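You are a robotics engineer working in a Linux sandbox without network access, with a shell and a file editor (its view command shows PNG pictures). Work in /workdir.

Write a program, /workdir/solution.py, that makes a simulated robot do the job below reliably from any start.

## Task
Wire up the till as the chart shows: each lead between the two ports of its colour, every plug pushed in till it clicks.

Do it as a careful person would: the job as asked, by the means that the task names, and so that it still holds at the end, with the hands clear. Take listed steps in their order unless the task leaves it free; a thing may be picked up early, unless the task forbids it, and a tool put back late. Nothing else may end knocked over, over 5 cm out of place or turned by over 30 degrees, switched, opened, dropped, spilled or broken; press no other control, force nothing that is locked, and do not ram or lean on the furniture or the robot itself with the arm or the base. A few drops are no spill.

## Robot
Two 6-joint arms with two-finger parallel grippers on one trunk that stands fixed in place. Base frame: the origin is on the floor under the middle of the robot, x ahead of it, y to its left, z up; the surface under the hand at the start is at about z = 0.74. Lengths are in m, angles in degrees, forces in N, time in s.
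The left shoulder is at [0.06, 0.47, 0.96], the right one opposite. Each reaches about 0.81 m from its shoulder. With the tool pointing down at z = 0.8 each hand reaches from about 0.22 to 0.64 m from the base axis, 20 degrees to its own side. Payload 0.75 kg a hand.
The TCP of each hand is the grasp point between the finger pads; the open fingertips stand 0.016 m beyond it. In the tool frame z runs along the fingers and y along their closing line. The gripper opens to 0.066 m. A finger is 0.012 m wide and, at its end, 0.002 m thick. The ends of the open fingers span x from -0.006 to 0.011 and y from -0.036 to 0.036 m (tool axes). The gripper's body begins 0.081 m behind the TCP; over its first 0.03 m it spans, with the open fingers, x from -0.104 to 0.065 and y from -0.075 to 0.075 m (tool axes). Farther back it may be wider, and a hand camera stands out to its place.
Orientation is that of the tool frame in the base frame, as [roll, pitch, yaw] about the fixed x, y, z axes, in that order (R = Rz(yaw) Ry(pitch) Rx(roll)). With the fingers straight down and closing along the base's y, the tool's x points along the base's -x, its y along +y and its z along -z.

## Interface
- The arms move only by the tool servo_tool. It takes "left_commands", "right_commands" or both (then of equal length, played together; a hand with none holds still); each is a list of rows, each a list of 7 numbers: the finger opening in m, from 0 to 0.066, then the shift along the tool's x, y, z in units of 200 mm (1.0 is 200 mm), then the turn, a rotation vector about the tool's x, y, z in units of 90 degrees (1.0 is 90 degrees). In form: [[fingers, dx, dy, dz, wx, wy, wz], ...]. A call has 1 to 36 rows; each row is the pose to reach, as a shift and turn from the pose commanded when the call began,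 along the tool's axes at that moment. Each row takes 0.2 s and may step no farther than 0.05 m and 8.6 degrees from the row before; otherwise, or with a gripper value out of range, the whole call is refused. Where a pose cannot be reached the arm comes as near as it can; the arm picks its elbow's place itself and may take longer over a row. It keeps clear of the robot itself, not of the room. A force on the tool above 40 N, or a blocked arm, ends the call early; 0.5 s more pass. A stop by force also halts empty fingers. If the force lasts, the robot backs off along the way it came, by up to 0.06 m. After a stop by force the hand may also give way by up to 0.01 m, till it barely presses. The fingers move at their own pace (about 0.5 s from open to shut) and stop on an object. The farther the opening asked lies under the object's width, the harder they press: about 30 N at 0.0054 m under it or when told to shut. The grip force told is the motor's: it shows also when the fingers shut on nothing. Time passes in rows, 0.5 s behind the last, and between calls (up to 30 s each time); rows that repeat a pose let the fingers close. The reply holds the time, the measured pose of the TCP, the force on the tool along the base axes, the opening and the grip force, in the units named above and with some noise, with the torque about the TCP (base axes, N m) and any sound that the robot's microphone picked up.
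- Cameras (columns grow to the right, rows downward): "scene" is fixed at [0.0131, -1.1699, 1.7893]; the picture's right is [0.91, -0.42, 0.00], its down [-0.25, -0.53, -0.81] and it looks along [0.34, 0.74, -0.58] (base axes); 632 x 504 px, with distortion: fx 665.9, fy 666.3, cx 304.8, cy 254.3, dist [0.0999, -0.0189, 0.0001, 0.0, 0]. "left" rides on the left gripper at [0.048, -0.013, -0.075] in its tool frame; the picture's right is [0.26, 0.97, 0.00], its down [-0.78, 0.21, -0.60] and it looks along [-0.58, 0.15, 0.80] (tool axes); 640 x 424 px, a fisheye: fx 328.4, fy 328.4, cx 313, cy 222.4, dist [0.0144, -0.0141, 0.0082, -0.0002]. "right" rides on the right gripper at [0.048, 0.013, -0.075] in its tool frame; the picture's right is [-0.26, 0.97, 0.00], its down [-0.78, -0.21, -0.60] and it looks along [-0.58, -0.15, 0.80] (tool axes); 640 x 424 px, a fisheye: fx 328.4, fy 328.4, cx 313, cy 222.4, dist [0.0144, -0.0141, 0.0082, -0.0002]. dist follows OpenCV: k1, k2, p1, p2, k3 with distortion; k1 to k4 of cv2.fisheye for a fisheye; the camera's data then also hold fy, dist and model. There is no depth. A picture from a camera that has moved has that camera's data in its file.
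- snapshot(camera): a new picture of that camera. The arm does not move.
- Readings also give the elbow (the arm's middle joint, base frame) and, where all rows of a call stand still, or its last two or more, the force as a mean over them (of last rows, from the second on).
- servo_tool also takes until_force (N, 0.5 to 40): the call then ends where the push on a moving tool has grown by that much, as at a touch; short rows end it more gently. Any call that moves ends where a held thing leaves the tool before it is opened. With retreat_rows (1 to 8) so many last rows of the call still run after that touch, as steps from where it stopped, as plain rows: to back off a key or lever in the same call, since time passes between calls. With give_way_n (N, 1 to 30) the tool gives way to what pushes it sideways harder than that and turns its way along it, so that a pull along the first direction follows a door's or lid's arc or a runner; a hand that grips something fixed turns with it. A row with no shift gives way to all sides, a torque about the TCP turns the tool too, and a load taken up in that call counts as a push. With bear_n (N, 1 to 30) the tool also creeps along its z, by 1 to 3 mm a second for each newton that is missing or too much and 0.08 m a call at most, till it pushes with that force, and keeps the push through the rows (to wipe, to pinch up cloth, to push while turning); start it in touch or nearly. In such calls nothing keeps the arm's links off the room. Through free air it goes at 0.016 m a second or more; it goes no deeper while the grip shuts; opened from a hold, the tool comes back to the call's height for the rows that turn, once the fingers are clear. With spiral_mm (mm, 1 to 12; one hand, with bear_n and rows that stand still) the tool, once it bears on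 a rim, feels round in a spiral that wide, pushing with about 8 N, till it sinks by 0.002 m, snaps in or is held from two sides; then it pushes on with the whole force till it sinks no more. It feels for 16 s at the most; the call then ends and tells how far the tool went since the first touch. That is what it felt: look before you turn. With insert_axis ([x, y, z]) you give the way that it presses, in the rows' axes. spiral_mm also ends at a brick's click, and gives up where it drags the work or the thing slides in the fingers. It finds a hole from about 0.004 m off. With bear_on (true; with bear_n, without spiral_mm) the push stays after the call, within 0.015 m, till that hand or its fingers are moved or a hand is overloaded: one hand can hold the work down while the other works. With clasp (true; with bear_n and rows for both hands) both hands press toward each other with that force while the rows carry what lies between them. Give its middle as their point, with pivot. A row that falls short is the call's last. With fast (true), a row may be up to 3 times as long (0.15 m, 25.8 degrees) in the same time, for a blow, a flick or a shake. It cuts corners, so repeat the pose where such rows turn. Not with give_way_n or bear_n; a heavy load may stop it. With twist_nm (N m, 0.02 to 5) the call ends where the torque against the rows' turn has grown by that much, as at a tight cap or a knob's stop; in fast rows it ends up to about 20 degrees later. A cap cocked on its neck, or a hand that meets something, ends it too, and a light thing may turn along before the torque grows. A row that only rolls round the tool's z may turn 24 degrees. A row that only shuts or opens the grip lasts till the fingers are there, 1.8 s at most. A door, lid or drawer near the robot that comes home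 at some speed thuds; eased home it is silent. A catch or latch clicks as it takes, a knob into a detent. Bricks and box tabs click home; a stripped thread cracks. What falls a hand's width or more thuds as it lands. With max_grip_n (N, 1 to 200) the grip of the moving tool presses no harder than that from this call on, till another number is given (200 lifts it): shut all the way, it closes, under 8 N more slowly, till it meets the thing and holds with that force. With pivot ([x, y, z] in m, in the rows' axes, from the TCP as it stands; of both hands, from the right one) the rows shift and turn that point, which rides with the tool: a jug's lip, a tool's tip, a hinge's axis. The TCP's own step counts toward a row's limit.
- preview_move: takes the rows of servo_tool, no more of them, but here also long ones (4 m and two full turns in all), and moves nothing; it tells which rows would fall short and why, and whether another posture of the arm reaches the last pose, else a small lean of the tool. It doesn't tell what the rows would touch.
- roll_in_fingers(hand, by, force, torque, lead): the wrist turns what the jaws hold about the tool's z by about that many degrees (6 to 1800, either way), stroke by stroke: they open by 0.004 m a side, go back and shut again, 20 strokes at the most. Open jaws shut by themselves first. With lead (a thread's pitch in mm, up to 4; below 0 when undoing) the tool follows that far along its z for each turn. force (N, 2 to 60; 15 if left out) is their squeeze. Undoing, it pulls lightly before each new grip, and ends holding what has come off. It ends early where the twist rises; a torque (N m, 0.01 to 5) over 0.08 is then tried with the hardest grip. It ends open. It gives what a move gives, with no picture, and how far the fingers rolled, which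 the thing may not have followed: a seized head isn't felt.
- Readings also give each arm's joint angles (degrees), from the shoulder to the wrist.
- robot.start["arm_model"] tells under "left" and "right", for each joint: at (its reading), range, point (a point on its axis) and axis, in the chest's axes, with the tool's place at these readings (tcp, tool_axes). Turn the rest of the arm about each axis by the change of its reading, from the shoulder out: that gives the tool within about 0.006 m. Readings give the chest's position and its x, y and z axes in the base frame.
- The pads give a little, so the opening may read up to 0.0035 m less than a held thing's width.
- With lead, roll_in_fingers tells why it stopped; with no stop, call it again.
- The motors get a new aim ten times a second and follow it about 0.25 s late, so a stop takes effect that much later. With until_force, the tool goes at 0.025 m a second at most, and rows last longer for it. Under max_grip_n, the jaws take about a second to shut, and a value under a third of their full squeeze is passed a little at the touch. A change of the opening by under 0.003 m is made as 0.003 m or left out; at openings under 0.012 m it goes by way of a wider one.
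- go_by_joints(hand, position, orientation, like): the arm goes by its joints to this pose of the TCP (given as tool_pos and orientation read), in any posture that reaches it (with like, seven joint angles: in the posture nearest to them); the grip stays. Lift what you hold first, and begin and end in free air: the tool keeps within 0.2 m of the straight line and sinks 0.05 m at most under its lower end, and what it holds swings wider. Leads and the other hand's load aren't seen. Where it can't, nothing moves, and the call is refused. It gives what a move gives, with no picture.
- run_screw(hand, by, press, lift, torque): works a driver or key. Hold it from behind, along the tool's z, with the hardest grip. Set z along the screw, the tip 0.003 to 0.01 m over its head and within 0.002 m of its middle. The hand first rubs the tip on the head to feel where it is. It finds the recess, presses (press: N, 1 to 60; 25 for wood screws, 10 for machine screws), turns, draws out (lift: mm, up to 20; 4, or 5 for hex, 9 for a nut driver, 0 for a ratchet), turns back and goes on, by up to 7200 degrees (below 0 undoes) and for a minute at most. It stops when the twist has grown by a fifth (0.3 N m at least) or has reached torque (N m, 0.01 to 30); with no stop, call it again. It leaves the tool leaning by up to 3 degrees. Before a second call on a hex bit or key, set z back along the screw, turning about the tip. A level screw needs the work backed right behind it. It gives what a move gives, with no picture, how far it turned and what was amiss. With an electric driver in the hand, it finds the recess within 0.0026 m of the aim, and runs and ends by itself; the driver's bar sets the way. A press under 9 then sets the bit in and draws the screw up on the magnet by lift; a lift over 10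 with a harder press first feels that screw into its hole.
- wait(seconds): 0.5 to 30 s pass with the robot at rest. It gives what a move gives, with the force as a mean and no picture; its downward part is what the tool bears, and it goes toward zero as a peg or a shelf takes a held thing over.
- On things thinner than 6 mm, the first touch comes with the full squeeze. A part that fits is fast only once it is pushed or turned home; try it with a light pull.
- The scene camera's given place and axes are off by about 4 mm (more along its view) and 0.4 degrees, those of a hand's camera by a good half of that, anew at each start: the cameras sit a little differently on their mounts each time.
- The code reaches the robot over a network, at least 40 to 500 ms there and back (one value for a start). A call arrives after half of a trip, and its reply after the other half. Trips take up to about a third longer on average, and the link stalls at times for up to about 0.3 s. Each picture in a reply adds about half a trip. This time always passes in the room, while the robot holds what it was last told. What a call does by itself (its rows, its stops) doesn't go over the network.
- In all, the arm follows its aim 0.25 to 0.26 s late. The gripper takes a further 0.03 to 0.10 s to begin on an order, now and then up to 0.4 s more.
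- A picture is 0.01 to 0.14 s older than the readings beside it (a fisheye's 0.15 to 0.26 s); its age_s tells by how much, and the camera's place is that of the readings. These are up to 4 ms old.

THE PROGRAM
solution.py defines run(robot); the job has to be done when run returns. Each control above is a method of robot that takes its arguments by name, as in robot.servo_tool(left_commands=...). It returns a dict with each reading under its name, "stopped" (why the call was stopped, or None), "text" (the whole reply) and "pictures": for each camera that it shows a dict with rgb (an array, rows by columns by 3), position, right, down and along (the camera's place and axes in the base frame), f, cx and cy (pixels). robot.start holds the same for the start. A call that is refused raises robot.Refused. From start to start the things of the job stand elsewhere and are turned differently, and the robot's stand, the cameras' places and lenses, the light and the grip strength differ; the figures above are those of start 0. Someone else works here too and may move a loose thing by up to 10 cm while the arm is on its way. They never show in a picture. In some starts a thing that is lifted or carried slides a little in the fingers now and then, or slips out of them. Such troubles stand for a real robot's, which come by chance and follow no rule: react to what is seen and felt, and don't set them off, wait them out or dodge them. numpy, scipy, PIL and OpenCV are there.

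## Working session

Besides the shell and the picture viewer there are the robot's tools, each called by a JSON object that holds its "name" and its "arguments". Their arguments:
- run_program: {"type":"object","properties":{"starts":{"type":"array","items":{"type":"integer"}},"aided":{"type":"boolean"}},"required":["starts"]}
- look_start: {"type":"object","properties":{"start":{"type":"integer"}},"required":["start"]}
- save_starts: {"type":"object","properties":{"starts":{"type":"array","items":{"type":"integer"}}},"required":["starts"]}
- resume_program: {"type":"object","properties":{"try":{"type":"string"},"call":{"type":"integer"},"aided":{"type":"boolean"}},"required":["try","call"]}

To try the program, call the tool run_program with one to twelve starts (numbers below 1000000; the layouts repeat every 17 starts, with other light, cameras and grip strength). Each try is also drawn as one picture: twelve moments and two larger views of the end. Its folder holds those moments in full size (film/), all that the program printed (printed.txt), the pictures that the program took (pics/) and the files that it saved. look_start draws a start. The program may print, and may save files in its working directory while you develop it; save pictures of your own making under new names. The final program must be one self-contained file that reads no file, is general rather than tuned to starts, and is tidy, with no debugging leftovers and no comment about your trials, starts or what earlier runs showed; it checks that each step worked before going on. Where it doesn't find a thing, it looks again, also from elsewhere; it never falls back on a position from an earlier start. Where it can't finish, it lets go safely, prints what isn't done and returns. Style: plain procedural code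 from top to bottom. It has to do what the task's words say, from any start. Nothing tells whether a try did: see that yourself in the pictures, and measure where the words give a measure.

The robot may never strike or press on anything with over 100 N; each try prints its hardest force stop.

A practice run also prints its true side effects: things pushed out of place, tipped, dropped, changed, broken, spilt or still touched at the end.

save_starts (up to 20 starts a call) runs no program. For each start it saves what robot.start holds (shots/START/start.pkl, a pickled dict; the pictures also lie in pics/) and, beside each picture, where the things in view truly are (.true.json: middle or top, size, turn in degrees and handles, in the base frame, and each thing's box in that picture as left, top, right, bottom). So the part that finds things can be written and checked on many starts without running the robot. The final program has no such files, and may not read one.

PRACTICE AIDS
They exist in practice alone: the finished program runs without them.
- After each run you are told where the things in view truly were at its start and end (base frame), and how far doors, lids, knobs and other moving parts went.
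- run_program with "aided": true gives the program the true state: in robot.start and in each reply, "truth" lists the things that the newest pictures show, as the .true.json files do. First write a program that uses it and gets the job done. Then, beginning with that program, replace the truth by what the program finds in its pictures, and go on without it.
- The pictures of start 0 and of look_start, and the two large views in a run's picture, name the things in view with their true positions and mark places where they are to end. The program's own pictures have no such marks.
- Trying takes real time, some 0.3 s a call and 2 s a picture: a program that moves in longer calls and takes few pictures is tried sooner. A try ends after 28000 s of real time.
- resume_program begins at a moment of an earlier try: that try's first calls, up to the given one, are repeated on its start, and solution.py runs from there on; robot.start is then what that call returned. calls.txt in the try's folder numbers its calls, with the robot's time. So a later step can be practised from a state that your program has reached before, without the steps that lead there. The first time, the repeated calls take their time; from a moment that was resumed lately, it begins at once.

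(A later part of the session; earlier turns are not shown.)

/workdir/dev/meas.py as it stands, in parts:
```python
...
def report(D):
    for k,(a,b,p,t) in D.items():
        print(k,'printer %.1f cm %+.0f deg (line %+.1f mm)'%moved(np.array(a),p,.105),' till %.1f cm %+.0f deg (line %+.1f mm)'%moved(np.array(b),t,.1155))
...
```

View /workdir/out/a.png

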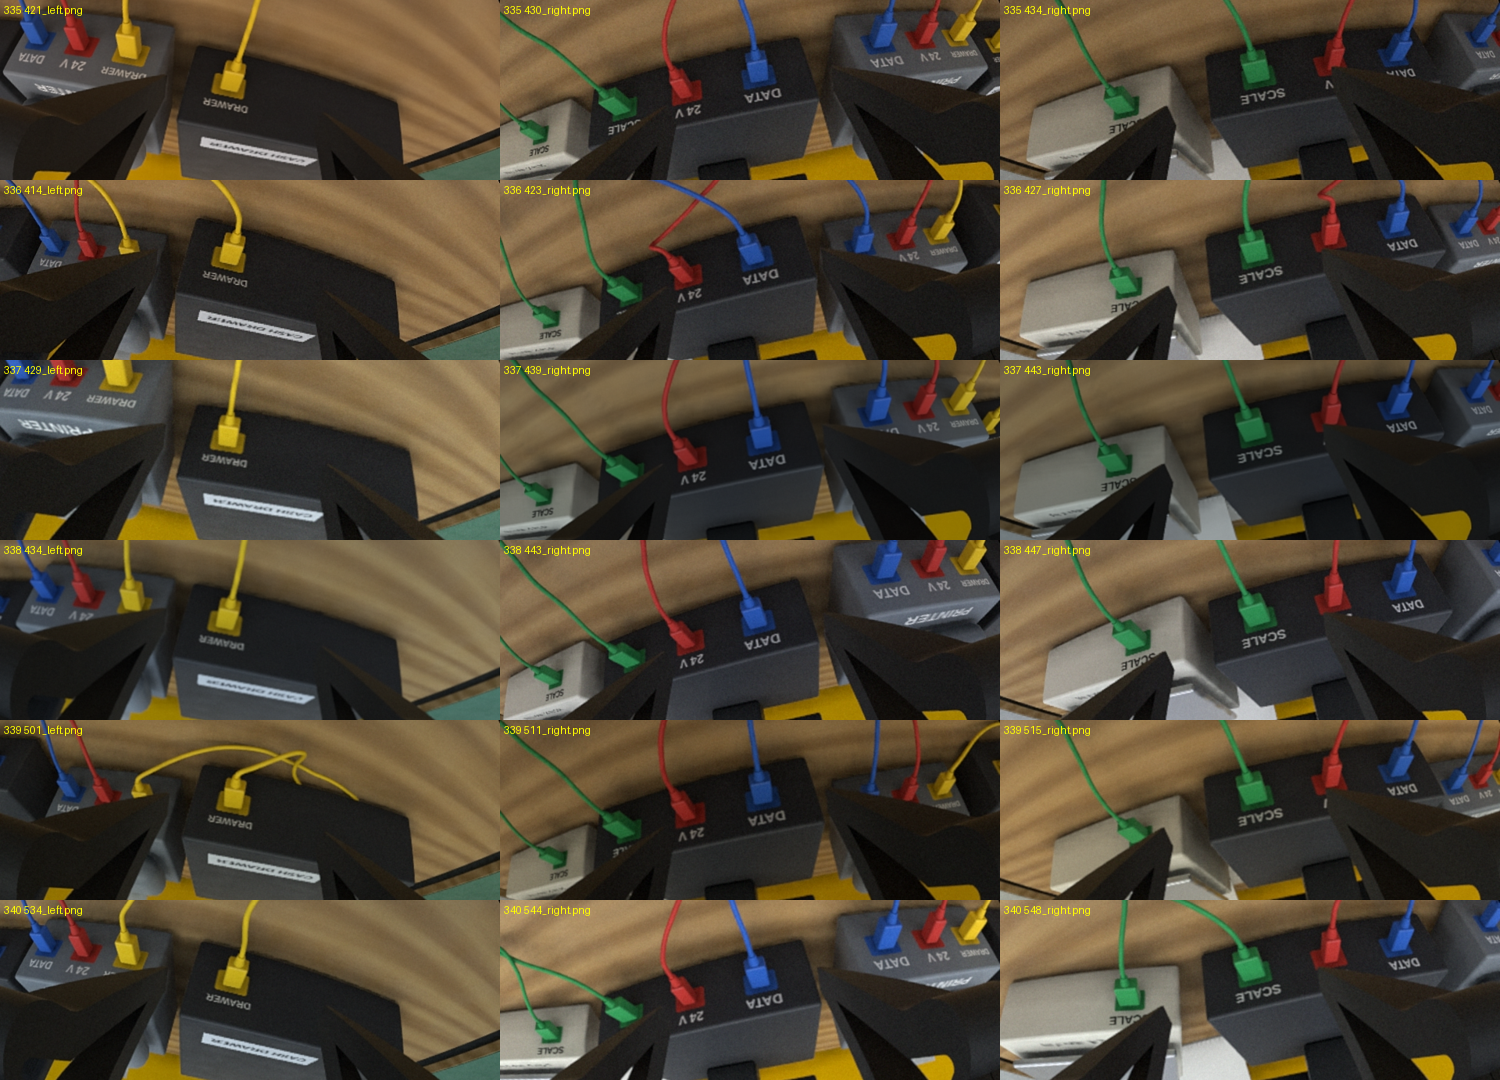

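View /workdir/out/b.png

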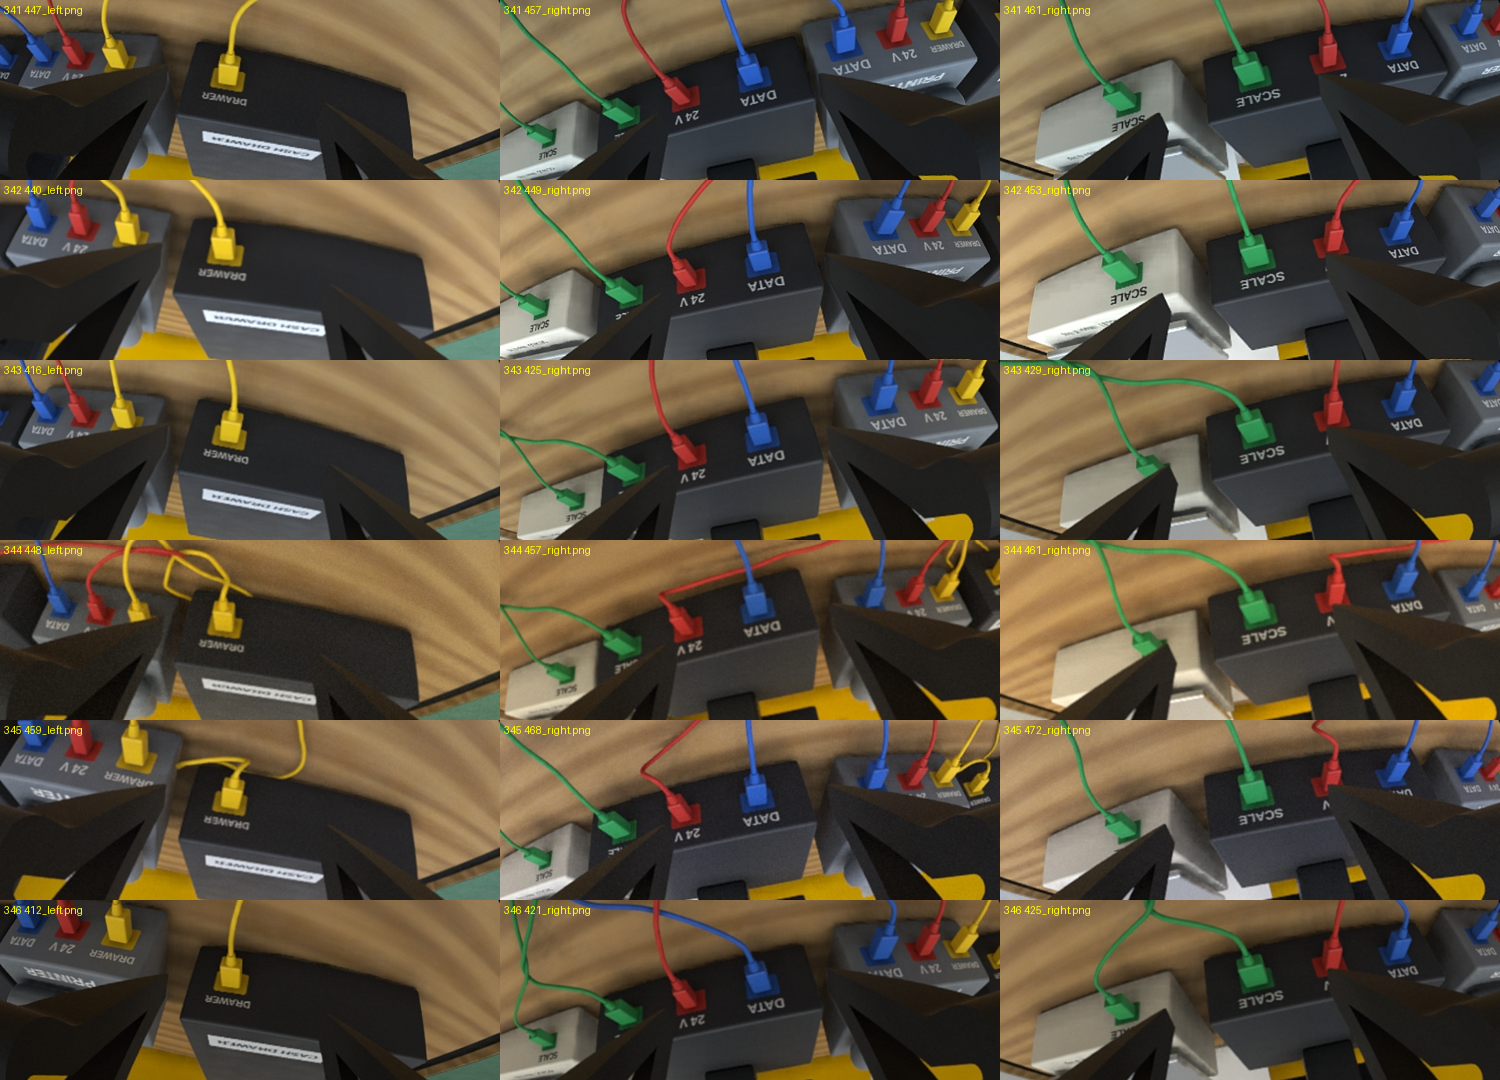

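{"name": "run_program", "arguments": {"starts": [347,348,349,350,351,352,353,354,355,356,357,358]}}

```text
start 347: the program ran to its end; ended at 1032 s after 424 calls; force stops 0; side effects: none; picture: runs/098_start347/film.png
truly, at the start (base frame, m): yellow lead middle [0.348, 0.148, 0.743]; yellow plug middle [0.341, 0.002, 0.746], turned -173.0 degrees; yellow plug middle [0.389, 0.007, 0.746], turned -173.0 degrees; red lead middle [0.239, 0.197, 0.743]; red plug middle [0.235, 0.052, 0.746], turned -172.0 degrees; red plug middle [0.283, 0.059, 0.746], turned -172.0 degrees; blue lead middle [0.252, -0.198, 0.743]; blue plug middle [0.239, -0.054, 0.746], turned -4.0 degrees; blue plug middle [0.287, -0.057, 0.746], turned -4.0 degrees; green lead middle [0.364, -0.21, 0.743]; green plug middle [0.341, -0.067, 0.746], turned 0.0 degrees; green plug middle [0.389, -0.067, 0.746], turned 0.0 degrees; receipt printer middle [0.555, 0.078, 0.807], turned -90.0 degrees; till computer middle [0.592, -0.145, 0.868], turned -87.0 degrees
truly, at the end (base frame, m): yellow lead middle [0.319, 0.175, 0.758]; yellow plug middle [0.419, 0.084, 0.785], turned -70.0 degrees; yellow plug middle [0.479, 0.225, 0.785], turned -87.0 degrees; red lead middle [0.38, -0.148, 0.766]; red plug middle [0.477, -0.151, 0.785], turned -86.0 degrees; red plug middle [0.436, 0.036, 0.784], turned -68.0 degrees; blue lead middle [0.33, -0.088, 0.761]; blue plug middle [0.454, -0.01, 0.785], turned -69.0 degrees; blue plug middle [0.473, -0.082, 0.784], turned -85.0 degrees; green lead middle [0.387, -0.27, 0.759]; green plug middle [0.479, -0.22, 0.785], turned -89.0 degrees; green plug middle [0.47, -0.35, 0.785], turned -97.0 degrees; counter scale middle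 [0.584, -0.413, 0.788], turned -93.0 degrees; cash drawer middle [0.631, 0.317, 0.785], turned -88.0 degrees
Trying again: the red plug is not where it was.
Trying again: the blue plug is not where it was.
Trying again: the right arm was held up.
Trying again: the green plug is not where it was.
Trying again: the fingers did not shut on the blue lead alone.
Trying again: the blue plug is not where it was.

start 348: the program ran to its end; ended at 1373 s after 512 calls; force stops 0; side effects: none; picture: runs/098_start348/film.png
truly, at the start (base frame, m): yellow lead middle [0.45, 0.121, 0.743]; yellow plug middle [0.372, -0.003, 0.746], turned 157.0 degrees; yellow plug middle [0.416, -0.022, 0.746], turned 157.0 degrees; red lead middle [0.346, 0.17, 0.743]; red plug middle [0.275, 0.044, 0.746], turned 160.0 degrees; red plug middle [0.32, 0.027, 0.746], turned 160.0 degrees; blue lead middle [0.323, -0.256, 0.743]; blue plug middle [0.262, -0.125, 0.746], turned 15.0 degrees; blue plug middle [0.309, -0.112, 0.746], turned 15.0 degrees; green lead middle [0.448, -0.27, 0.743]; green plug middle [0.387, -0.139, 0.746], turned 15.0 degrees; green plug middle [0.433, -0.126, 0.746], turned 15.0 degrees; till computer middle [0.579, -0.139, 0.868], turned -93.0 degrees; receipt printer middle [0.616, 0.09, 0.807], turned -87.0 degrees
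truly, at the end (base frame, m): yellow lead middle [0.369, 0.185, 0.761]; yellow plug middle [0.517, 0.153, 0.785], turned -94.0 degrees; yellow plug middle [0.502, 0.234, 0.785], turned -87.0 degrees; red lead middle [0.361, 0.003, 0.76]; red plug middle [0.464, -0.132, 0.784], turned -95.0 degrees; red plug middle [0.512, 0.102, 0.785], turned -93.0 degrees; blue lead middle [0.353, 0.022, 0.758]; blue plug middle [0.508, 0.053, 0.784], turned -93.0 degrees; blue plug middle [0.468, -0.062, 0.785], turned -94.0 degrees; green lead middle [0.345, -0.283, 0.757]; green plug middle [0.459, -0.202, 0.784], turned -93.0 degrees; green plug middle [0.489, -0.336, 0.784], turned -102.0 degrees; counter scale middle [0.595, -0.41, 0.788], turned -99.0 degrees; cash drawer middle [0.656, 0.323, 0.785], turned -89.0 degrees
Trying again: the fingers did not shut on the green lead alone.
Trying again: the yellow plug is not where it was.
Trying again: the blue plug is not where it was.
Trying again: the green plug is not where it was.

start 349: the program ran to its end; ended at 901 s after 394 calls; force stops 0; side effects: none; picture: runs/098_start349/film.png
truly, at the start (base frame, m): yellow lead middle [0.433, 0.14, 0.743]; yellow plug middle [0.352, 0.024, 0.746], turned 148.0 degrees; yellow plug middle [0.393, -0.002, 0.746], turned 148.0 degrees; red lead middle [0.352, 0.27, 0.743]; red plug middle [0.275, 0.147, 0.746], turned 157.0 degrees; red plug middle [0.32, 0.129, 0.746], turned 157.0 degrees; blue lead middle [0.24, -0.208, 0.743]; blue plug middle [0.231, -0.063, 0.746], turned -6.0 degrees; blue plug middle [0.279, -0.068, 0.746], turned -6.0 degrees; green lead middle [0.372, -0.312, 0.743]; green plug middle [0.386, -0.168, 0.746],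 turned -15.0 degrees; green plug middle [0.432, -0.181, 0.746], turned -15.0 degrees; till computer middle [0.596, -0.135, 0.868], turned -87.0 degrees; receipt printer middle [0.58, 0.09, 0.807], turned -90.0 degrees; counter scale middle [0.61, -0.4, 0.788], turned -96.0 degrees
truly, at the end (base frame, m): yellow lead middle [0.408, 0.267, 0.757]; yellow plug middle [0.476, 0.141, 0.785], turned -92.0 degrees; yellow plug middle [0.479, 0.24, 0.785], turned -85.0 degrees; red lead middle [0.348, -0.029, 0.762]; red plug middle [0.481, -0.143, 0.785], turned -86.0 degrees; red plug middle [0.475, 0.09, 0.785], turned -89.0 degrees; blue lead middle [0.345, -0.023, 0.757]; blue plug middle [0.476, -0.071, 0.784], turned -89.0 degrees; blue plug middle [0.474, 0.039, 0.785], turned -87.0 degrees; green lead middle [0.354, -0.28, 0.759]; green plug middle [0.485, -0.212, 0.785], turned -86.0 degrees; green plug middle [0.5, -0.333, 0.785], turned -96.0 degrees; counter scale middle [0.61, -0.4, 0.788], turned -96.0 degrees; cash drawer middle [0.63, 0.334, 0.785], turned -87.0 degrees
Trying again: the green plug is not where it was.
Trying again: the blue port of the printer is not where it was.
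Trying again: the red plug is not where it was.
Trying again: the fingers did not shut on the red lead alone.

start 350: the program ran to its end; ended at 1380 s after 473 calls; force stops 0; side effects: none; picture: runs/098_start350/film.png
truly, at the start (base frame, m): yellow lead middle [0.491, 0.023, 0.743]; yellow plug middle [0.399, -0.092, 0.746], turned 151.0 degrees; yellow plug middle [0.441, -0.116, 0.746], turned 151.0 degrees; red lead middle [0.383, 0.089, 0.743]; red plug middle [0.287, -0.019, 0.746], turned 148.0 degrees; red plug middle [0.327, -0.044, 0.746], turned 148.0 degrees; blue lead middle [0.24, -0.424, 0.743]; blue plug middle [0.275, -0.283, 0.746], turned -28.0 degrees; blue plug middle [0.32, -0.305, 0.746], turned -23.0 degrees; green lead middle [0.239, -0.331, 0.756]; green plug middle [0.276, -0.189, 0.75], turned -31.0 degrees; green plug middle [0.34, -0.23, 0.75], turned -40.0 degrees; till computer middle [0.59, -0.29, 0.868], turned -90.0 degrees; receipt printer middle [0.606, -0.07, 0.807], turned -93.0 degrees; cash drawer middle [0.62, 0.208, 0.785], turned -77.0 degrees; counter scale middle [0.599, -0.561, 0.788], turned -97.0 degrees
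truly, at the end (base frame, m): yellow lead middle [0.488, 0.065, 0.753]; yellow plug middle [0.508, -0.017, 0.785], turned -90.0 degrees; yellow plug middle [0.49, 0.087, 0.786], turned -77.0 degrees; red lead middle [0.456, -0.187, 0.772]; red plug middle [0.473, -0.29, 0.785], turned -89.0 degrees; red plug middle [0.504, -0.066, 0.785], turned 142.0 degrees; blue lead middle [0.349, -0.159, 0.76]; blue plug middle [0.501, -0.115, 0.785], turned -93.0 degrees; blue plug middle [0.474, -0.221, 0.784], turned -88.0 degrees; green lead middle [0.344, -0.429, 0.76]; green plug middle [0.473, -0.359, 0.785], turned -91.0 degrees; green plug middle [0.49, -0.492, 0.784], turned -98.0 degrees; counter scale middle [0.599, -0.561, 0.788], turned -97.0 degrees; till computer middle [0.59, -0.29, 0.868], turned -90.0 degrees
Trying again: the right hand cannot take the blue plug well.
Trying again: the red plug is not where it was.
Trying again: the right hand cannot take the blue plug well.
Trying again: the green plug is not where it was.

start 351: the program ran to its end; ended at 1149 s after 429 calls; force stops 1, the hardest at 40 N; side effects: none; picture: runs/098_start351/film.png
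truly, at the start (base frame, m): yellow lead middle [0.489, 0.236, 0.743]; yellow plug middle [0.429, 0.107, 0.746], turned 155.0 degrees; yellow plug middle [0.472, 0.087, 0.746], turned 155.0 degrees; red lead middle [0.362, 0.315, 0.743]; red plug middle [0.284, 0.193, 0.746], turned 157.0 degrees; red plug middle [0.328, 0.174, 0.746], turned 157.0 degrees; blue lead middle [0.321, -0.252, 0.745]; blue plug middle [0.296, -0.099, 0.746], turned 2.0 degrees; blue plug middle [0.331, -0.121, 0.746], turned 7.0 degrees; green lead middle [0.356, -0.258, 0.743]; green plug middle [0.398, -0.113, 0.746], turned -22.0 degrees; green plug middle [0.436, -0.145, 0.746], turned -16.0 degrees; till computer middle [0.602, -0.087, 0.868], turned -90.0 degrees; receipt printer middle [0.63, 0.14, 0.807], turned -90.0 degrees; cash drawer middle [0.655, 0.403, 0.785], turned -75.0 degrees
truly, at the end (base frame, m): yellow lead middle [0.39, 0.206, 0.76]; yellow plug middle [0.528, 0.189, 0.785], turned -91.0 degrees; yellow plug middle [0.527, 0.279, 0.785], turned -73.0 degrees; red lead middle [0.38, 0.045, 0.758]; red plug middle [0.485, -0.086, 0.785], turned -90.0 degrees; red plug middle [0.527, 0.139, 0.785], turned -89.0 degrees; blue lead middle [0.416, -0.048, 0.765]; blue plug middle [0.526, 0.087, 0.784], turned -85.0 degrees; blue plug middle [0.486, -0.018, 0.785], turned -86.0 degrees; green lead middle [0.397, -0.154, 0.762]; green plug middle [0.485, -0.155, 0.785], turned -93.0 degrees; green plug middle [0.499, -0.295, 0.785], turned -88.0 degrees; counter scale middle [0.621, -0.34, 0.788], turned -84.0 degrees; cash drawer middle [0.655, 0.403, 0.785], turned -75.0 degrees
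Trying again: the yellow plug is not where it was.
Trying again: the left arm was held up.
Trying again: the green plug is not where it was.
Trying again: the blue plug is not where it was.
Trying again: the blue plug is not where it was.
Trying again: the left hand cannot take the red plug well.
Trying again: the red lead had to be moved first.

start 352: the program ran to its end; ended at 1066 s after 406 calls; force stops 0; side effects: none; picture: runs/098_start352/film.png
truly, at the start (base frame, m): yellow lead middle [0.36, 0.163, 0.743]; yellow plug middle [0.4, 0.021, 0.746], turned -155.0 degrees; yellow plug middle [0.443, 0.042, 0.746], turned -155.0 degrees; red lead middle [0.322, 0.052, 0.743]; red plug middle [0.332, -0.092, 0.746], turned -167.0 degrees; red plug middle [0.378, -0.081, 0.746], turned -167.0 degrees; blue lead middle [0.337, -0.368, 0.743]; blue plug middle [0.328, -0.223, 0.746], turned -6.0 degrees; blue plug middle [0.376, -0.228, 0.746], turned -6.0 degrees; green lead middle [0.416, -0.216, 0.743]; green plug middle [0.44, -0.07, 0.746], turned -32.0 degrees; green plug middle [0.481, -0.095, 0.746], turned -32.0 degrees; receipt printer middle [0.615, 0.041, 0.807], turned -93.0 degrees; cash drawer middle [0.695, 0.271, 0.785], turned -90.0 degrees; till computer middle [0.635, -0.196, 0.868], turned -94.0 degrees
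truly, at the end (base frame, m): yellow lead middle [0.389, 0.16, 0.76]; yellow plug middle [0.518, 0.091, 0.785], turned -92.0 degrees; yellow plug middle [0.539, 0.187, 0.785], turned -90.0 degrees; red lead middle [0.405, -0.074, 0.76]; red plug middle [0.513, 0.04, 0.784], turned -90.0 degrees; red plug middle [0.52, -0.187, 0.784], turned -96.0 degrees; blue lead middle [0.38, -0.071, 0.76]; blue plug middle [0.512, -0.008, 0.786], turned -95.0 degrees; blue plug middle [0.525, -0.118, 0.785], turned -94.0 degrees; green lead middle [0.372, -0.329, 0.759]; green plug middle [0.514, -0.259, 0.784], turned -92.0 degrees; green plug middle [0.503, -0.393, 0.784], turned -100.0 degrees; counter scale middle [0.613, -0.462, 0.788], turned -97.0 degrees
Trying again: the green plug is not where it was.
Trying again: the blue plug is not where it was.

start 353: the program ran to its end; ended at 883 s after 375 calls; force stops 0; side effects: none; picture: runs/098_start353/film.png
truly, at the start (base frame, m): yellow lead middle [0.381, 0.166, 0.745]; yellow plug middle [0.427, 0.032, 0.747], turned -150.0 degrees; yellow plug middle [0.478, 0.049, 0.746], turned -147.0 degrees; red lead middle [0.385, 0.061, 0.743]; red plug middle [0.328, -0.08, 0.746], turned 163.0 degrees; red plug middle [0.384, -0.076, 0.746], turned 167.0 degrees; blue lead middle [0.397, -0.316, 0.743]; blue plug middle [0.312, -0.2, 0.746], turned 20.0 degrees; blue plug middle [0.356, -0.177, 0.746], turned 26.0 degrees; green lead middle [0.358, -0.351, 0.744]; green plug middle [0.428, -0.22, 0.747], turned -27.0 degrees; green plug middle [0.456, -0.253, 0.747], turned -41.0 degrees; till computer middle [0.631, -0.183, 0.868], turned -89.0 degrees; receipt printer middle [0.635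, 0.039, 0.807], turned -89.0 degrees
truly, at the end (base frame, m): yellow lead middle [0.415, 0.063, 0.764]; yellow plug middle [0.532, 0.087, 0.785], turned -89.0 degrees; yellow plug middle [0.501, 0.191, 0.785], turned -91.0 degrees; red lead middle [0.426, -0.035, 0.762]; red plug middle [0.532, 0.036, 0.785], turned -86.0 degrees; red plug middle [0.515, -0.184, 0.785], turned -92.0 degrees; blue lead middle [0.409, -0.126, 0.76]; blue plug middle [0.533, -0.013, 0.784], turned -89.0 degrees; blue plug middle [0.514, -0.117, 0.785], turned -85.0 degrees; green lead middle [0.384, -0.276, 0.759]; green plug middle [0.517, -0.254, 0.785], turned -91.0 degrees; green plug middle [0.508, -0.385, 0.784], turned -105.0 degrees; counter scale middle [0.609, -0.467, 0.788], turned -104.0 degrees
Trying again: the yellow plug is not where it was.
Trying again: the right arm was held up.
Trying again: the blue plug is not where it was.

start 354: the program ran to its end; ended at 945 s after 408 calls; force stops 0; side effects: none; picture: runs/098_start354/film.png
truly, at the start (base frame, m): yellow lead middle [0.348, 0.24, 0.743]; yellow plug middle [0.339, 0.093, 0.746], turned -174.0 degrees; yellow plug middle [0.386, 0.098, 0.746], turned -174.0 degrees; red lead middle [0.221, 0.228, 0.743]; red plug middle [0.188, 0.087, 0.746], turned 176.0 degrees; red plug middle [0.236, 0.083, 0.746], turned 176.0 degrees; blue lead middle [0.29, -0.191, 0.743]; blue plug middle [0.227, -0.061, 0.746], turned 16.0 degrees; blue plug middle [0.273, -0.047, 0.746], turned 16.0 degrees; green lead middle [0.361, -0.183, 0.743]; green plug middle [0.324, -0.043, 0.746], turned 5.0 degrees; green plug middle [0.371, -0.039, 0.746], turned 5.0 degrees; till computer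 middle [0.547, -0.145, 0.868], turned -91.0 degrees; receipt printer middle [0.525, 0.084, 0.807], turned -90.0 degrees; cash drawer middle [0.622, 0.329, 0.785], turned -83.0 degrees
truly, at the end (base frame, m): yellow lead middle [0.316, 0.2, 0.76]; yellow plug middle [0.428, 0.131, 0.785], turned -88.0 degrees; yellow plug middle [0.476, 0.226, 0.785], turned -83.0 degrees; red lead middle [0.316, -0.032, 0.762]; red plug middle [0.427, 0.081, 0.784], turned -88.0 degrees; red plug middle [0.431, -0.144, 0.785], turned -90.0 degrees; blue lead middle [0.291, -0.034, 0.758]; blue plug middle [0.427, 0.03, 0.784], turned -87.0 degrees; blue plug middle [0.432, -0.074, 0.784], turned -89.0 degrees; green lead middle [0.287, -0.271, 0.759]; green plug middle [0.43, -0.215, 0.784], turned -88.0 degrees; green plug middle [0.417, -0.35, 0.785], turned -101.0 degrees; counter scale middle [0.52, -0.426, 0.788], turned -101.0 degrees; cash drawer middle [0.622, 0.329, 0.785], turned -83.0 degrees
Trying again: the green plug is not where it was.
Trying again: the blue plug is not where it was.
Trying again: the yellow plug is not where it was.

start 355: the program ran to its end; ended at 899 s after 376 calls; force stops 0; side effects: none; picture: runs/098_start355/film.png
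truly, at the start (base frame, m): yellow lead middle [0.449, 0.211, 0.743]; yellow plug middle [0.455, 0.065, 0.746], turned -168.0 degrees; yellow plug middle [0.502, 0.074, 0.746], turned -168.0 degrees; red lead middle [0.276, 0.165, 0.743]; red plug middle [0.269, 0.021, 0.746], turned -173.0 degrees; red plug middle [0.317, 0.026, 0.746], turned -173.0 degrees; blue lead middle [0.271, -0.295, 0.743]; blue plug middle [0.27, -0.151, 0.746], turned -9.0 degrees; blue plug middle [0.317, -0.158, 0.746], turned -9.0 degrees; green lead middle [0.397, -0.228, 0.743]; green plug middle [0.448, -0.093, 0.746], turned -30.0 degrees; green plug middle [0.49, -0.117, 0.746], turned -30.0 degrees; till computer middle [0.683, -0.187, 0.868], turned -87.0 degrees; receipt printer middle [0.63, 0.04, 0.807], turned -90.0 degrees; counter scale middle [0.67, -0.435, 0.788], turned -89.0 degrees
truly, at the end (base frame, m): yellow lead middle [0.385, 0.137, 0.76]; yellow plug middle [0.527, 0.091, 0.785], turned -91.0 degrees; yellow plug middle [0.527, 0.178, 0.785], turned -89.0 degrees; red lead middle [0.419, -0.091, 0.759]; red plug middle [0.567, -0.194, 0.785], turned -88.0 degrees; red plug middle [0.525, 0.04, 0.784], turned -89.0 degrees; blue lead middle [0.408, -0.09, 0.76]; blue plug middle [0.525, -0.009, 0.785], turned -90.0 degrees; blue plug middle [0.563, -0.125, 0.784], turned -86.0 degrees; green lead middle [0.423, -0.319, 0.759]; green plug middle [0.57, -0.265, 0.784], turned -83.0 degrees; green plug middle [0.553, -0.381, 0.784], turned -91.0 degrees; counter scale middle [0.67, -0.435, 0.788], turned -89.0 degrees
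Trying again: the yellow plug is not where it was.
Trying again: the blue plug is not where it was.
Trying again: the blue port of the printer is not where it was.

start 356: the program ran to its end; ended at 984 s after 428 calls; force stops 1, the hardest at 40 N; side effects: none; picture: runs/098_start356/film.png
truly, at the start (base frame, m): yellow lead middle [0.497, 0.332, 0.743]; yellow plug middle [0.452, 0.193, 0.746], turned 171.0 degrees; yellow plug middle [0.499, 0.185, 0.746], turned 171.0 degrees; red lead middle [0.375, 0.198, 0.743]; red plug middle [0.309, 0.068, 0.746], turned 163.0 degrees; red plug middle [0.355, 0.054, 0.746], turned 163.0 degrees; blue lead middle [0.286, -0.167, 0.743]; blue plug middle [0.32, -0.027, 0.746], turned -23.0 degrees; blue plug middle [0.364, -0.046, 0.746], turned -23.0 degrees; green lead middle [0.457, -0.207, 0.743]; green plug middle [0.425, -0.065, 0.746], turned 3.0 degrees; green plug middle [0.473, -0.063, 0.746], turned 3.0 degrees; till computer middle [0.61, -0.089, 0.868], turned -92.0 degrees; cash drawer middle [0.653, 0.378, 0.785], turned -86.0 degrees; receipt printer middle [0.632, 0.141, 0.807], turned -87.0 degrees; counter scale middle [0.618, -0.345, 0.788], turned -91.0 degrees
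truly, at the end (base frame, m): yellow lead middle [0.494, 0.321, 0.753]; yellow plug middle [0.526, 0.187, 0.785], turned -87.0 degrees; yellow plug middle [0.504, 0.279, 0.786], turned -83.0 degrees; red lead middle [0.38, 0.035, 0.759]; red plug middle [0.494, -0.085, 0.785], turned -93.0 degrees; red plug middle [0.526, 0.137, 0.784], turned -87.0 degrees; blue lead middle [0.374, 0.045, 0.761]; blue plug middle [0.529, 0.087, 0.785], turned -87.0 degrees; blue plug middle [0.495, -0.016, 0.784], turned -91.0 degrees; green lead middle [0.359, -0.224, 0.761]; green plug middle [0.492, -0.155, 0.786], turned -91.0 degrees; green plug middle [0.503, -0.287, 0.784], turned -92.0 degrees; counter scale middle [0.618, -0.345, 0.788], turned -91.0 degrees; cash drawer middle [0.652, 0.377, 0.785], turned -85.0 degrees
Trying again: the left arm was held up.
Trying again: the green plug is not where it was.
Trying again: the fingers did not shut on the yellow lead alone.
Trying again: the blue plug is not where it was.

start 357: the program ran to its end; ended at 1093 s after 438 calls; force stops 0; side effects: none; picture: runs/098_start357/film.png
truly, at the start (base frame, m): yellow lead middle [0.451, 0.235, 0.743]; yellow plug middle [0.405, 0.1, 0.746], turned 164.0 degrees; yellow plug middle [0.451, 0.087, 0.746], turned 164.0 degrees; red lead middle [0.376, 0.342, 0.743]; red plug middle [0.338, 0.202, 0.746], turned 174.0 degrees; red plug middle [0.386, 0.197, 0.746], turned 174.0 degrees; blue lead middle [0.28, -0.233, 0.743]; blue plug middle [0.259, -0.089, 0.746], turned -1.0 degrees; blue plug middle [0.307, -0.09, 0.746], turned -1.0 degrees; green lead middle [0.364, -0.125, 0.743]; green plug middle [0.276, -0.01, 0.746], turned 26.0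 degrees; green plug middle [0.319, 0.011, 0.746], turned 26.0 degrees; receipt printer middle [0.582, 0.152, 0.807], turned -90.0 degrees; cash drawer middle [0.638, 0.382, 0.785], turned -91.0 degrees; till computer middle [0.619, -0.083, 0.868], turned -90.0 degrees; counter scale middle [0.572, -0.368, 0.788], turned -115.0 degrees
truly, at the end (base frame, m): yellow lead middle [0.348, 0.278, 0.76]; yellow plug middle [0.48, 0.206, 0.785], turned -93.0 degrees; yellow plug middle [0.48, 0.298, 0.785], turned -89.0 degrees; red lead middle [0.362, 0.032, 0.76]; red plug middle [0.503, -0.084, 0.784], turned -90.0 degrees; red plug middle [0.478, 0.155, 0.785], turned -90.0 degrees; blue lead middle [0.353, 0.029, 0.758]; blue plug middle [0.477, 0.105, 0.785], turned -89.0 degrees; blue plug middle [0.502, -0.013, 0.784], turned -91.0 degrees; green lead middle [0.385, -0.239, 0.759]; green plug middle [0.503, -0.155, 0.785], turned -87.0 degrees; green plug middle [0.49, -0.268, 0.785], turned -117.0 degrees; counter scale middle [0.572, -0.368, 0.788], turned -115.0 degrees; cash drawer middle [0.638, 0.382, 0.785], turned -91.0 degrees
Trying again: the yellow plug is not where it was.
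Trying again: the green plug is not where it was.
Trying again: the left arm was held up.
Trying again: the fingers did not shut on the blue lead alone.

start 358: the program ran to its end; ended at 1710 s after 844 calls; force stops 1, the hardest at 40 N; side effects: none; picture: runs/098_start358/film.png
truly, at the start (base frame, m): yellow lead middle [0.332, 0.072, 0.743]; yellow plug middle [0.35, -0.076, 0.746], turned -160.0 degrees; yellow plug middle [0.394, -0.057, 0.746], turned -171.0 degrees; red lead middle [0.314, 0.183, 0.745]; red plug middle [0.271, 0.036, 0.747], turned 168.0 degrees; red plug middle [0.322, 0.048, 0.746], turned 171.0 degrees; blue lead middle [0.246, -0.268, 0.743]; blue plug middle [0.233, -0.124, 0.746], turned -5.0 degrees; blue plug middle [0.281, -0.128, 0.746], turned -5.0 degrees; green lead middle [0.406, -0.349, 0.743]; green plug middle [0.412, -0.204, 0.746], turned -12.0 degrees; green plug middle [0.459, -0.214, 0.746], turned -12.0 degrees; till computer middle [0.602, -0.231, 0.868], turned -88.0 degrees; counter scale middle [0.59, -0.486, 0.788], turned -91.0 degrees; receipt printer middle [0.58, -0.01, 0.807], turned -90.0 degrees
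truly, at the end (base frame, m): yellow lead middle [0.329, 0.112, 0.754]; yellow plug middle [0.323, 0.272, 0.747], turned -35.0 degrees; yellow plug middle [0.446, 0.126, 0.785], turned -84.0 degrees; red lead middle [0.378, -0.031, 0.765]; red plug middle [0.481, -0.217, 0.785], turned -94.0 degrees; red plug middle [0.447, 0.015, 0.785], turned -101.0 degrees; blue lead middle [0.337, -0.051, 0.756]; blue plug middle [0.439, -0.033, 0.784], turned -104.0 degrees; blue plug middle [0.485, -0.146, 0.784], turned -98.0 degrees; green lead middle [0.338, -0.36, 0.759]; green plug middle [0.478, -0.289, 0.784], turned -89.0 degrees; green plug middle [0.474, -0.43, 0.784], turned -90.0 degrees; counter scale middle [0.59, -0.486, 0.788], turned -91.0 degrees
Trying again: the green plug is not where it was.
Trying again: the blue plug is not where it was.
Trying again: the red plug is not where it was.
Trying again: the left fingers do not get down to the table.
Trying again: the left arm was held up.
Trying again: the yellow plug is not where it was.
Trying again: the yellow port of the printer is not where it was.
Not done: the yellow port of the printer has no plug.
```

```bash
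cd /workdir && cat > dev/meas2.py <<'E'
import sys; sys.path.insert(0,'dev')
from meas import report
report({347:((.555,.078,-90),(.592,-.145,-87),[(.419,.084),(.436,.036),(.454,-.01)],[(.473,-.082),(.477,-.151),(.479,-.22)]),
348:((.616,.09,-87),(.579,-.139,-93),[(.517,.153),(.512,.102),(.508,.053)],[(.468,-.062),(.464,-.132),(.459,-.202)]),
349:((.58,.09,-90),(.596,-.135,-87),[(.476,.141),(.475,.09),(.474,.039)],[(.476,-.071),(.481,-.143),(.485,-.212)]),
350:((.606,-.07,-93),(.59,-.29,-90),[(.508,-.017),(.504,-.066),(.501,-.115)],[(.474,-.221),(.473,-.29),(.473,-.359)]),
351:((.63,.14,-90),(.602,-.087,-90),[(.528,.189),(.527,.139),(.526,.087)],[(.486,-.018),(.485,-.086),(.485,-.155)]),
352:((.615,.041,-93),(.635,-.196,-94),[(.518,.091),(.513,.04),(.512,-.008)],[(.525,-.118),(.52,-.187),(.514,-.259)]),
353:((.635,.039,-89),(.631,-.183,-89),[(.532,.087),(.532,.036),(.533,-.013)],[(.514,-.117),(.515,-.184),(.517,-.254)]),
354:((.525,.084,-90),(.547,-.145,-91),[(.428,.131),(.427,.081),(.427,.03)],[(.432,-.074),(.431,-.144),(.43,-.215)]),
355:((.63,.04,-90),(.683,-.187,-87),[(.527,.091),(.525,.04),(.525,-.009)],[(.563,-.125),(.567,-.194),(.57,-.265)]),
356:((.632,.141,-87),(.61,-.089,-92),[(.526,.187),(.526,.137),(.529,.087)],[(.495,-.016),(.494,-.085),(.492,-.155)]),
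357:((.582,.152,-90),(.619,-.083,-90),[(.48,.206),(.478,.155),(.477,.105)],[(.502,-.013),(.503,-.084),(.503,-.155)]),
358:((.58,-.01,-90),(.602,-.231,-88),[(.455,.064),(.447,.015),(.439,-.033)],[(.485,-.146),(.481,-.217),(.478,-.289)])})
E
python dev/meas2.py; cat dev/pz.py; cat dev/t7.py; cat dev/rec.py | head -80; cat dev/res.sh; cat dev/build.sh
```

```text
347 printer 2.1 cm +20 deg (line -0.8 mm)  till 0.1 cm -1 deg (line +1.0 mm)
348 printer 0.3 cm -8 deg (line -0.4 mm)  till 0.0 cm -1 deg (line +0.5 mm)
349 printer 0.2 cm -1 deg (line +0.0 mm)  till 0.0 cm +1 deg (line +0.4 mm)
350 printer 0.5 cm -1 deg (line -0.5 mm)  till 0.1 cm -0 deg (line -0.5 mm)
351 printer 0.4 cm -1 deg (line -0.0 mm)  till 0.1 cm -0 deg (line -0.5 mm)
352 printer 0.8 cm -0 deg (line -1.9 mm)  till 0.1 cm -0 deg (line +0.4 mm)
353 printer 0.3 cm -0 deg (line -0.5 mm)  till 0.1 cm +0 deg (line -0.5 mm)
354 printer 0.9 cm -1 deg (line -0.5 mm)  till 0.1 cm +0 deg (line -0.0 mm)
355 printer 0.2 cm -1 deg (line -1.0 mm)  till 0.2 cm -0 deg (line +0.5 mm)
356 printer 0.1 cm -1 deg (line -1.5 mm)  till 0.1 cm +1 deg (line +0.5 mm)
357 printer 0.1 cm -2 deg (line -0.5 mm)  till 0.1 cm +0 deg (line +0.5 mm)
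358 printer 3.1 cm -9 deg (line +0.1 mm)  till 1.0 cm -5 deg (line -0.5 mm)
exec(open('dev/an.py').read())
import os
def pics(run):
    d=glob.glob(f'runs/{run}*')[0]; st=pickle.load(open(f"shots/{d.split('start')[1]}/start.pkl",'rb'))
    for h in HANDS: set_up_arm(st,h)
    P=[]
    for f in sorted(glob.glob(d+'/pics/*.png'),key=lambda f:int(os.path.basename(f).split('_')[0])):
        n,h=os.path.basename(f)[:-4].split('_')
        if int(n)==0: continue
        p=json.load(open(f[:-4]+'.json')); p['rgb']=cv2.imread(f)[:,:,::-1].copy(); P.append((int(n),h,p))
    S=[(int(l.split()[0]),float(l.split()[1])) for l in open(d+'/calls.txt') if 'snapshot' in l]
    views=[make_view(h,p) for n,h,p in P[:12]]; marks=calibrate(views); print(place_devices(marks,views)); find_edge(views)
    for v in views: take_in(v)
    find_snags(views)
    for n,f in FACES.items(): print(n,pp(f))
    return [(c,t,n,h,p) for (c,t),(n,h,p) in zip(S,P)]
def state(): 
    import copy; return copy.deepcopy(dict(ARM=ARM,FACES=FACES,PORTS=PORTS,LOOSE=LOOSE,MISSES=MISSES,SNAGS=SNAGS,RESTS=RESTS,ENDS=ENDS,TABLE=TABLE))
def cached(run):
    f=f'out/pz_{run}.pkl'
    if not os.path.exists(f): P=pics(run); pickle.dump((P,state()),open(f,'wb'))
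    P,S=pickle.load(open(f,'rb')); setstate(S); return P
def show(P,calls,c=4,k=0.6,box=None):
    ims=[]
    for call,t,n,h,p in P:
        if call in calls:
            im=np.uint8(255*(p['rgb'][:,:,::-1]/255.)**0.7)
            if box: im=im[box[0]:box[1],box[2]:box[3]]
            im=cv2.resize(im,None,fx=k,fy=k,interpolation=cv2.INTER_CUBIC); cv2.putText(im,f'{call} {h}',(5,20),0,0.6,(255,255,255),2); ims.append(im)
    sheet(ims,c=c)
exec(open('dev/pz.py').read())
run=sys.argv[1]; P=cached(run); a,b=int(sys.argv[2]),int(sys.argv[3])
L=[l.split() for l in open(glob.glob(f'runs/{run}*/calls.txt')[0])]; T=np.array([0]+[float(l[1]) for l in L]); last=0; out=[]
for c,t,n,h,p in P:
    d=np.diff(T[last:c]); last=c
    if a<=c<=b:
        q=joints_for(h,camera_pose(p)@inverse(ARM[h]['mount'])); X=true_tool(h,q)[:3,3]*1000
        k=int(np.sum((d>6.9)&(d<7.9)))
        out.append((f'\n   <{len(d)} calls, {k} long> ' if len(d)>11 else '')+f'{c}{h[0].upper()}({X[0]:.0f},{X[1]:.0f},{X[2]:.0f})')
print(' '.join(out))
# ---- development only
import pickle, time, copy, traceback
np.set_printoptions(precision=4,suppress=True,linewidth=200)
LOG=[]
class Rec:
    def __init__(s,robot):
        s.r=robot; s.start=robot.start; s.Refused=robot.Refused; s.n=0
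        LOG.append(s.keep('start',{},robot.start))
    def keep(s,name,kw,r):
        d=dict(r); d['pictures']={c:dict(p) for c,p in r.get('pictures',{}).items()}; d['call']=name; d['kw']=kw; d['arm']=copy.deepcopy(ARM); return d
    def __getattr__(s,name):
        def f(**kw):
            r=getattr(s.r,name)(**kw); s.n+=1; LOG.append(s.keep(name,kw,r)); return r
        return f
def dump(): pickle.dump(LOG,open('log.pkl','wb'))
def extra(r): return [l for l in r['text'].split('\n') if l.split(':')[0] not in r or 'reach' in l or 'heard' in l or 'went' in l or 'stopped' in l]
def show(tag,r,h,ref=None):
    T=true_tool(h); a=ARM[h]
    e='' if ref is None else (frame_twist(inverse(ref)@T)*[1e3,1e3,1e3,1/RAD,1/RAD,1/RAD]).round(1)
    print(f'[{len(LOG)-1}]',tag,h,'t',r['time_s'],(T[:3,3]*1000).round(1),e,'dq',((a['joints']-joints_for(h,a['aim']))/RAD).round(2),'F',r.get(h+'_mean force',r[h+'_ft_force']),'w',r[h+'_gripper_width'],r[h+'_gripper_force'],r['stopped'],extra(r))
def pp(T): return f"{(T[:3,3]*1000).round(1)} {Rotation.from_matrix(T[:3,:3]).as_euler('xyz',degrees=True).round(1)}"
def run(robot):
    try: main(Rec(robot))
    except Exception: traceback.print_exc(file=__import__('sys').stdout)
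    dump()
#!/bin/bash
# dev/res.sh RUN CALL [CAP]: build for a resume
cd /workdir; cat dev/q.py > dev/_r.py; cat >> dev/_r.py <<X
CAP=${3:-300}
def job(robot):
    restore('/workdir/runs/$1',$2)
    wire_up(robot); empty_hands(robot)
X
dev/build.sh _r
#!/bin/bash
# dev/build.sh experiment
cd /workdir; cat src/[a-h]_*.py dev/rec.py dev/trace.py dev/x.py dev/$1.py > solution.py; python -m py_compile solution.py && wc -l solution.py
```

View /workdir/runs/098_start358/film.png

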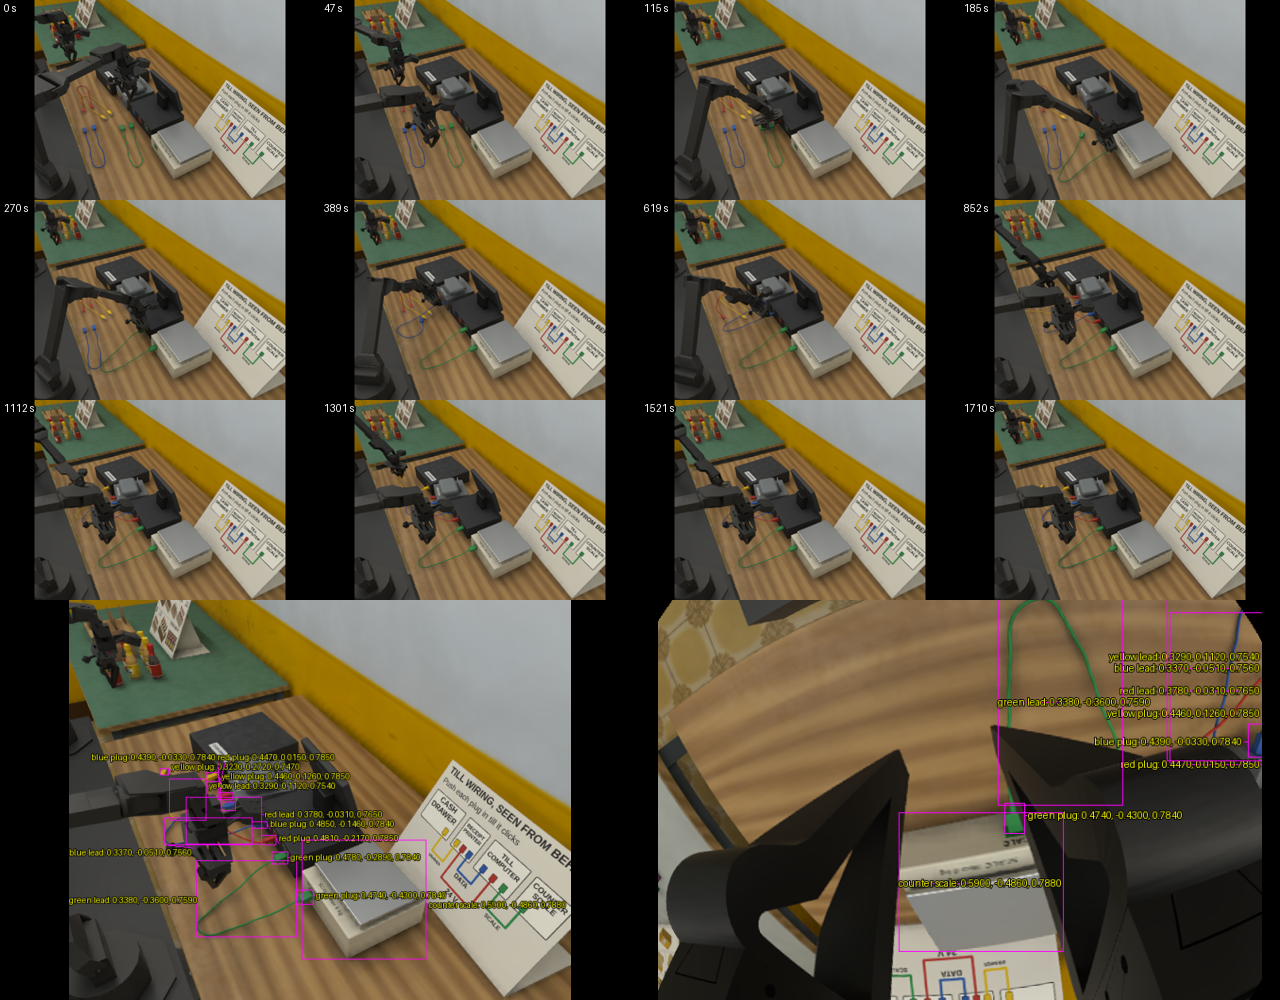

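{"name": "save_starts", "arguments": {"starts": [358,347]}}

```text
shots/358: start.pkl, pics/000_scene.true.json, pics/000_right.true.json, pics/000_left.true.json
shots/347: start.pkl, pics/000_scene.true.json, pics/000_right.true.json, pics/000_left.true.json
```

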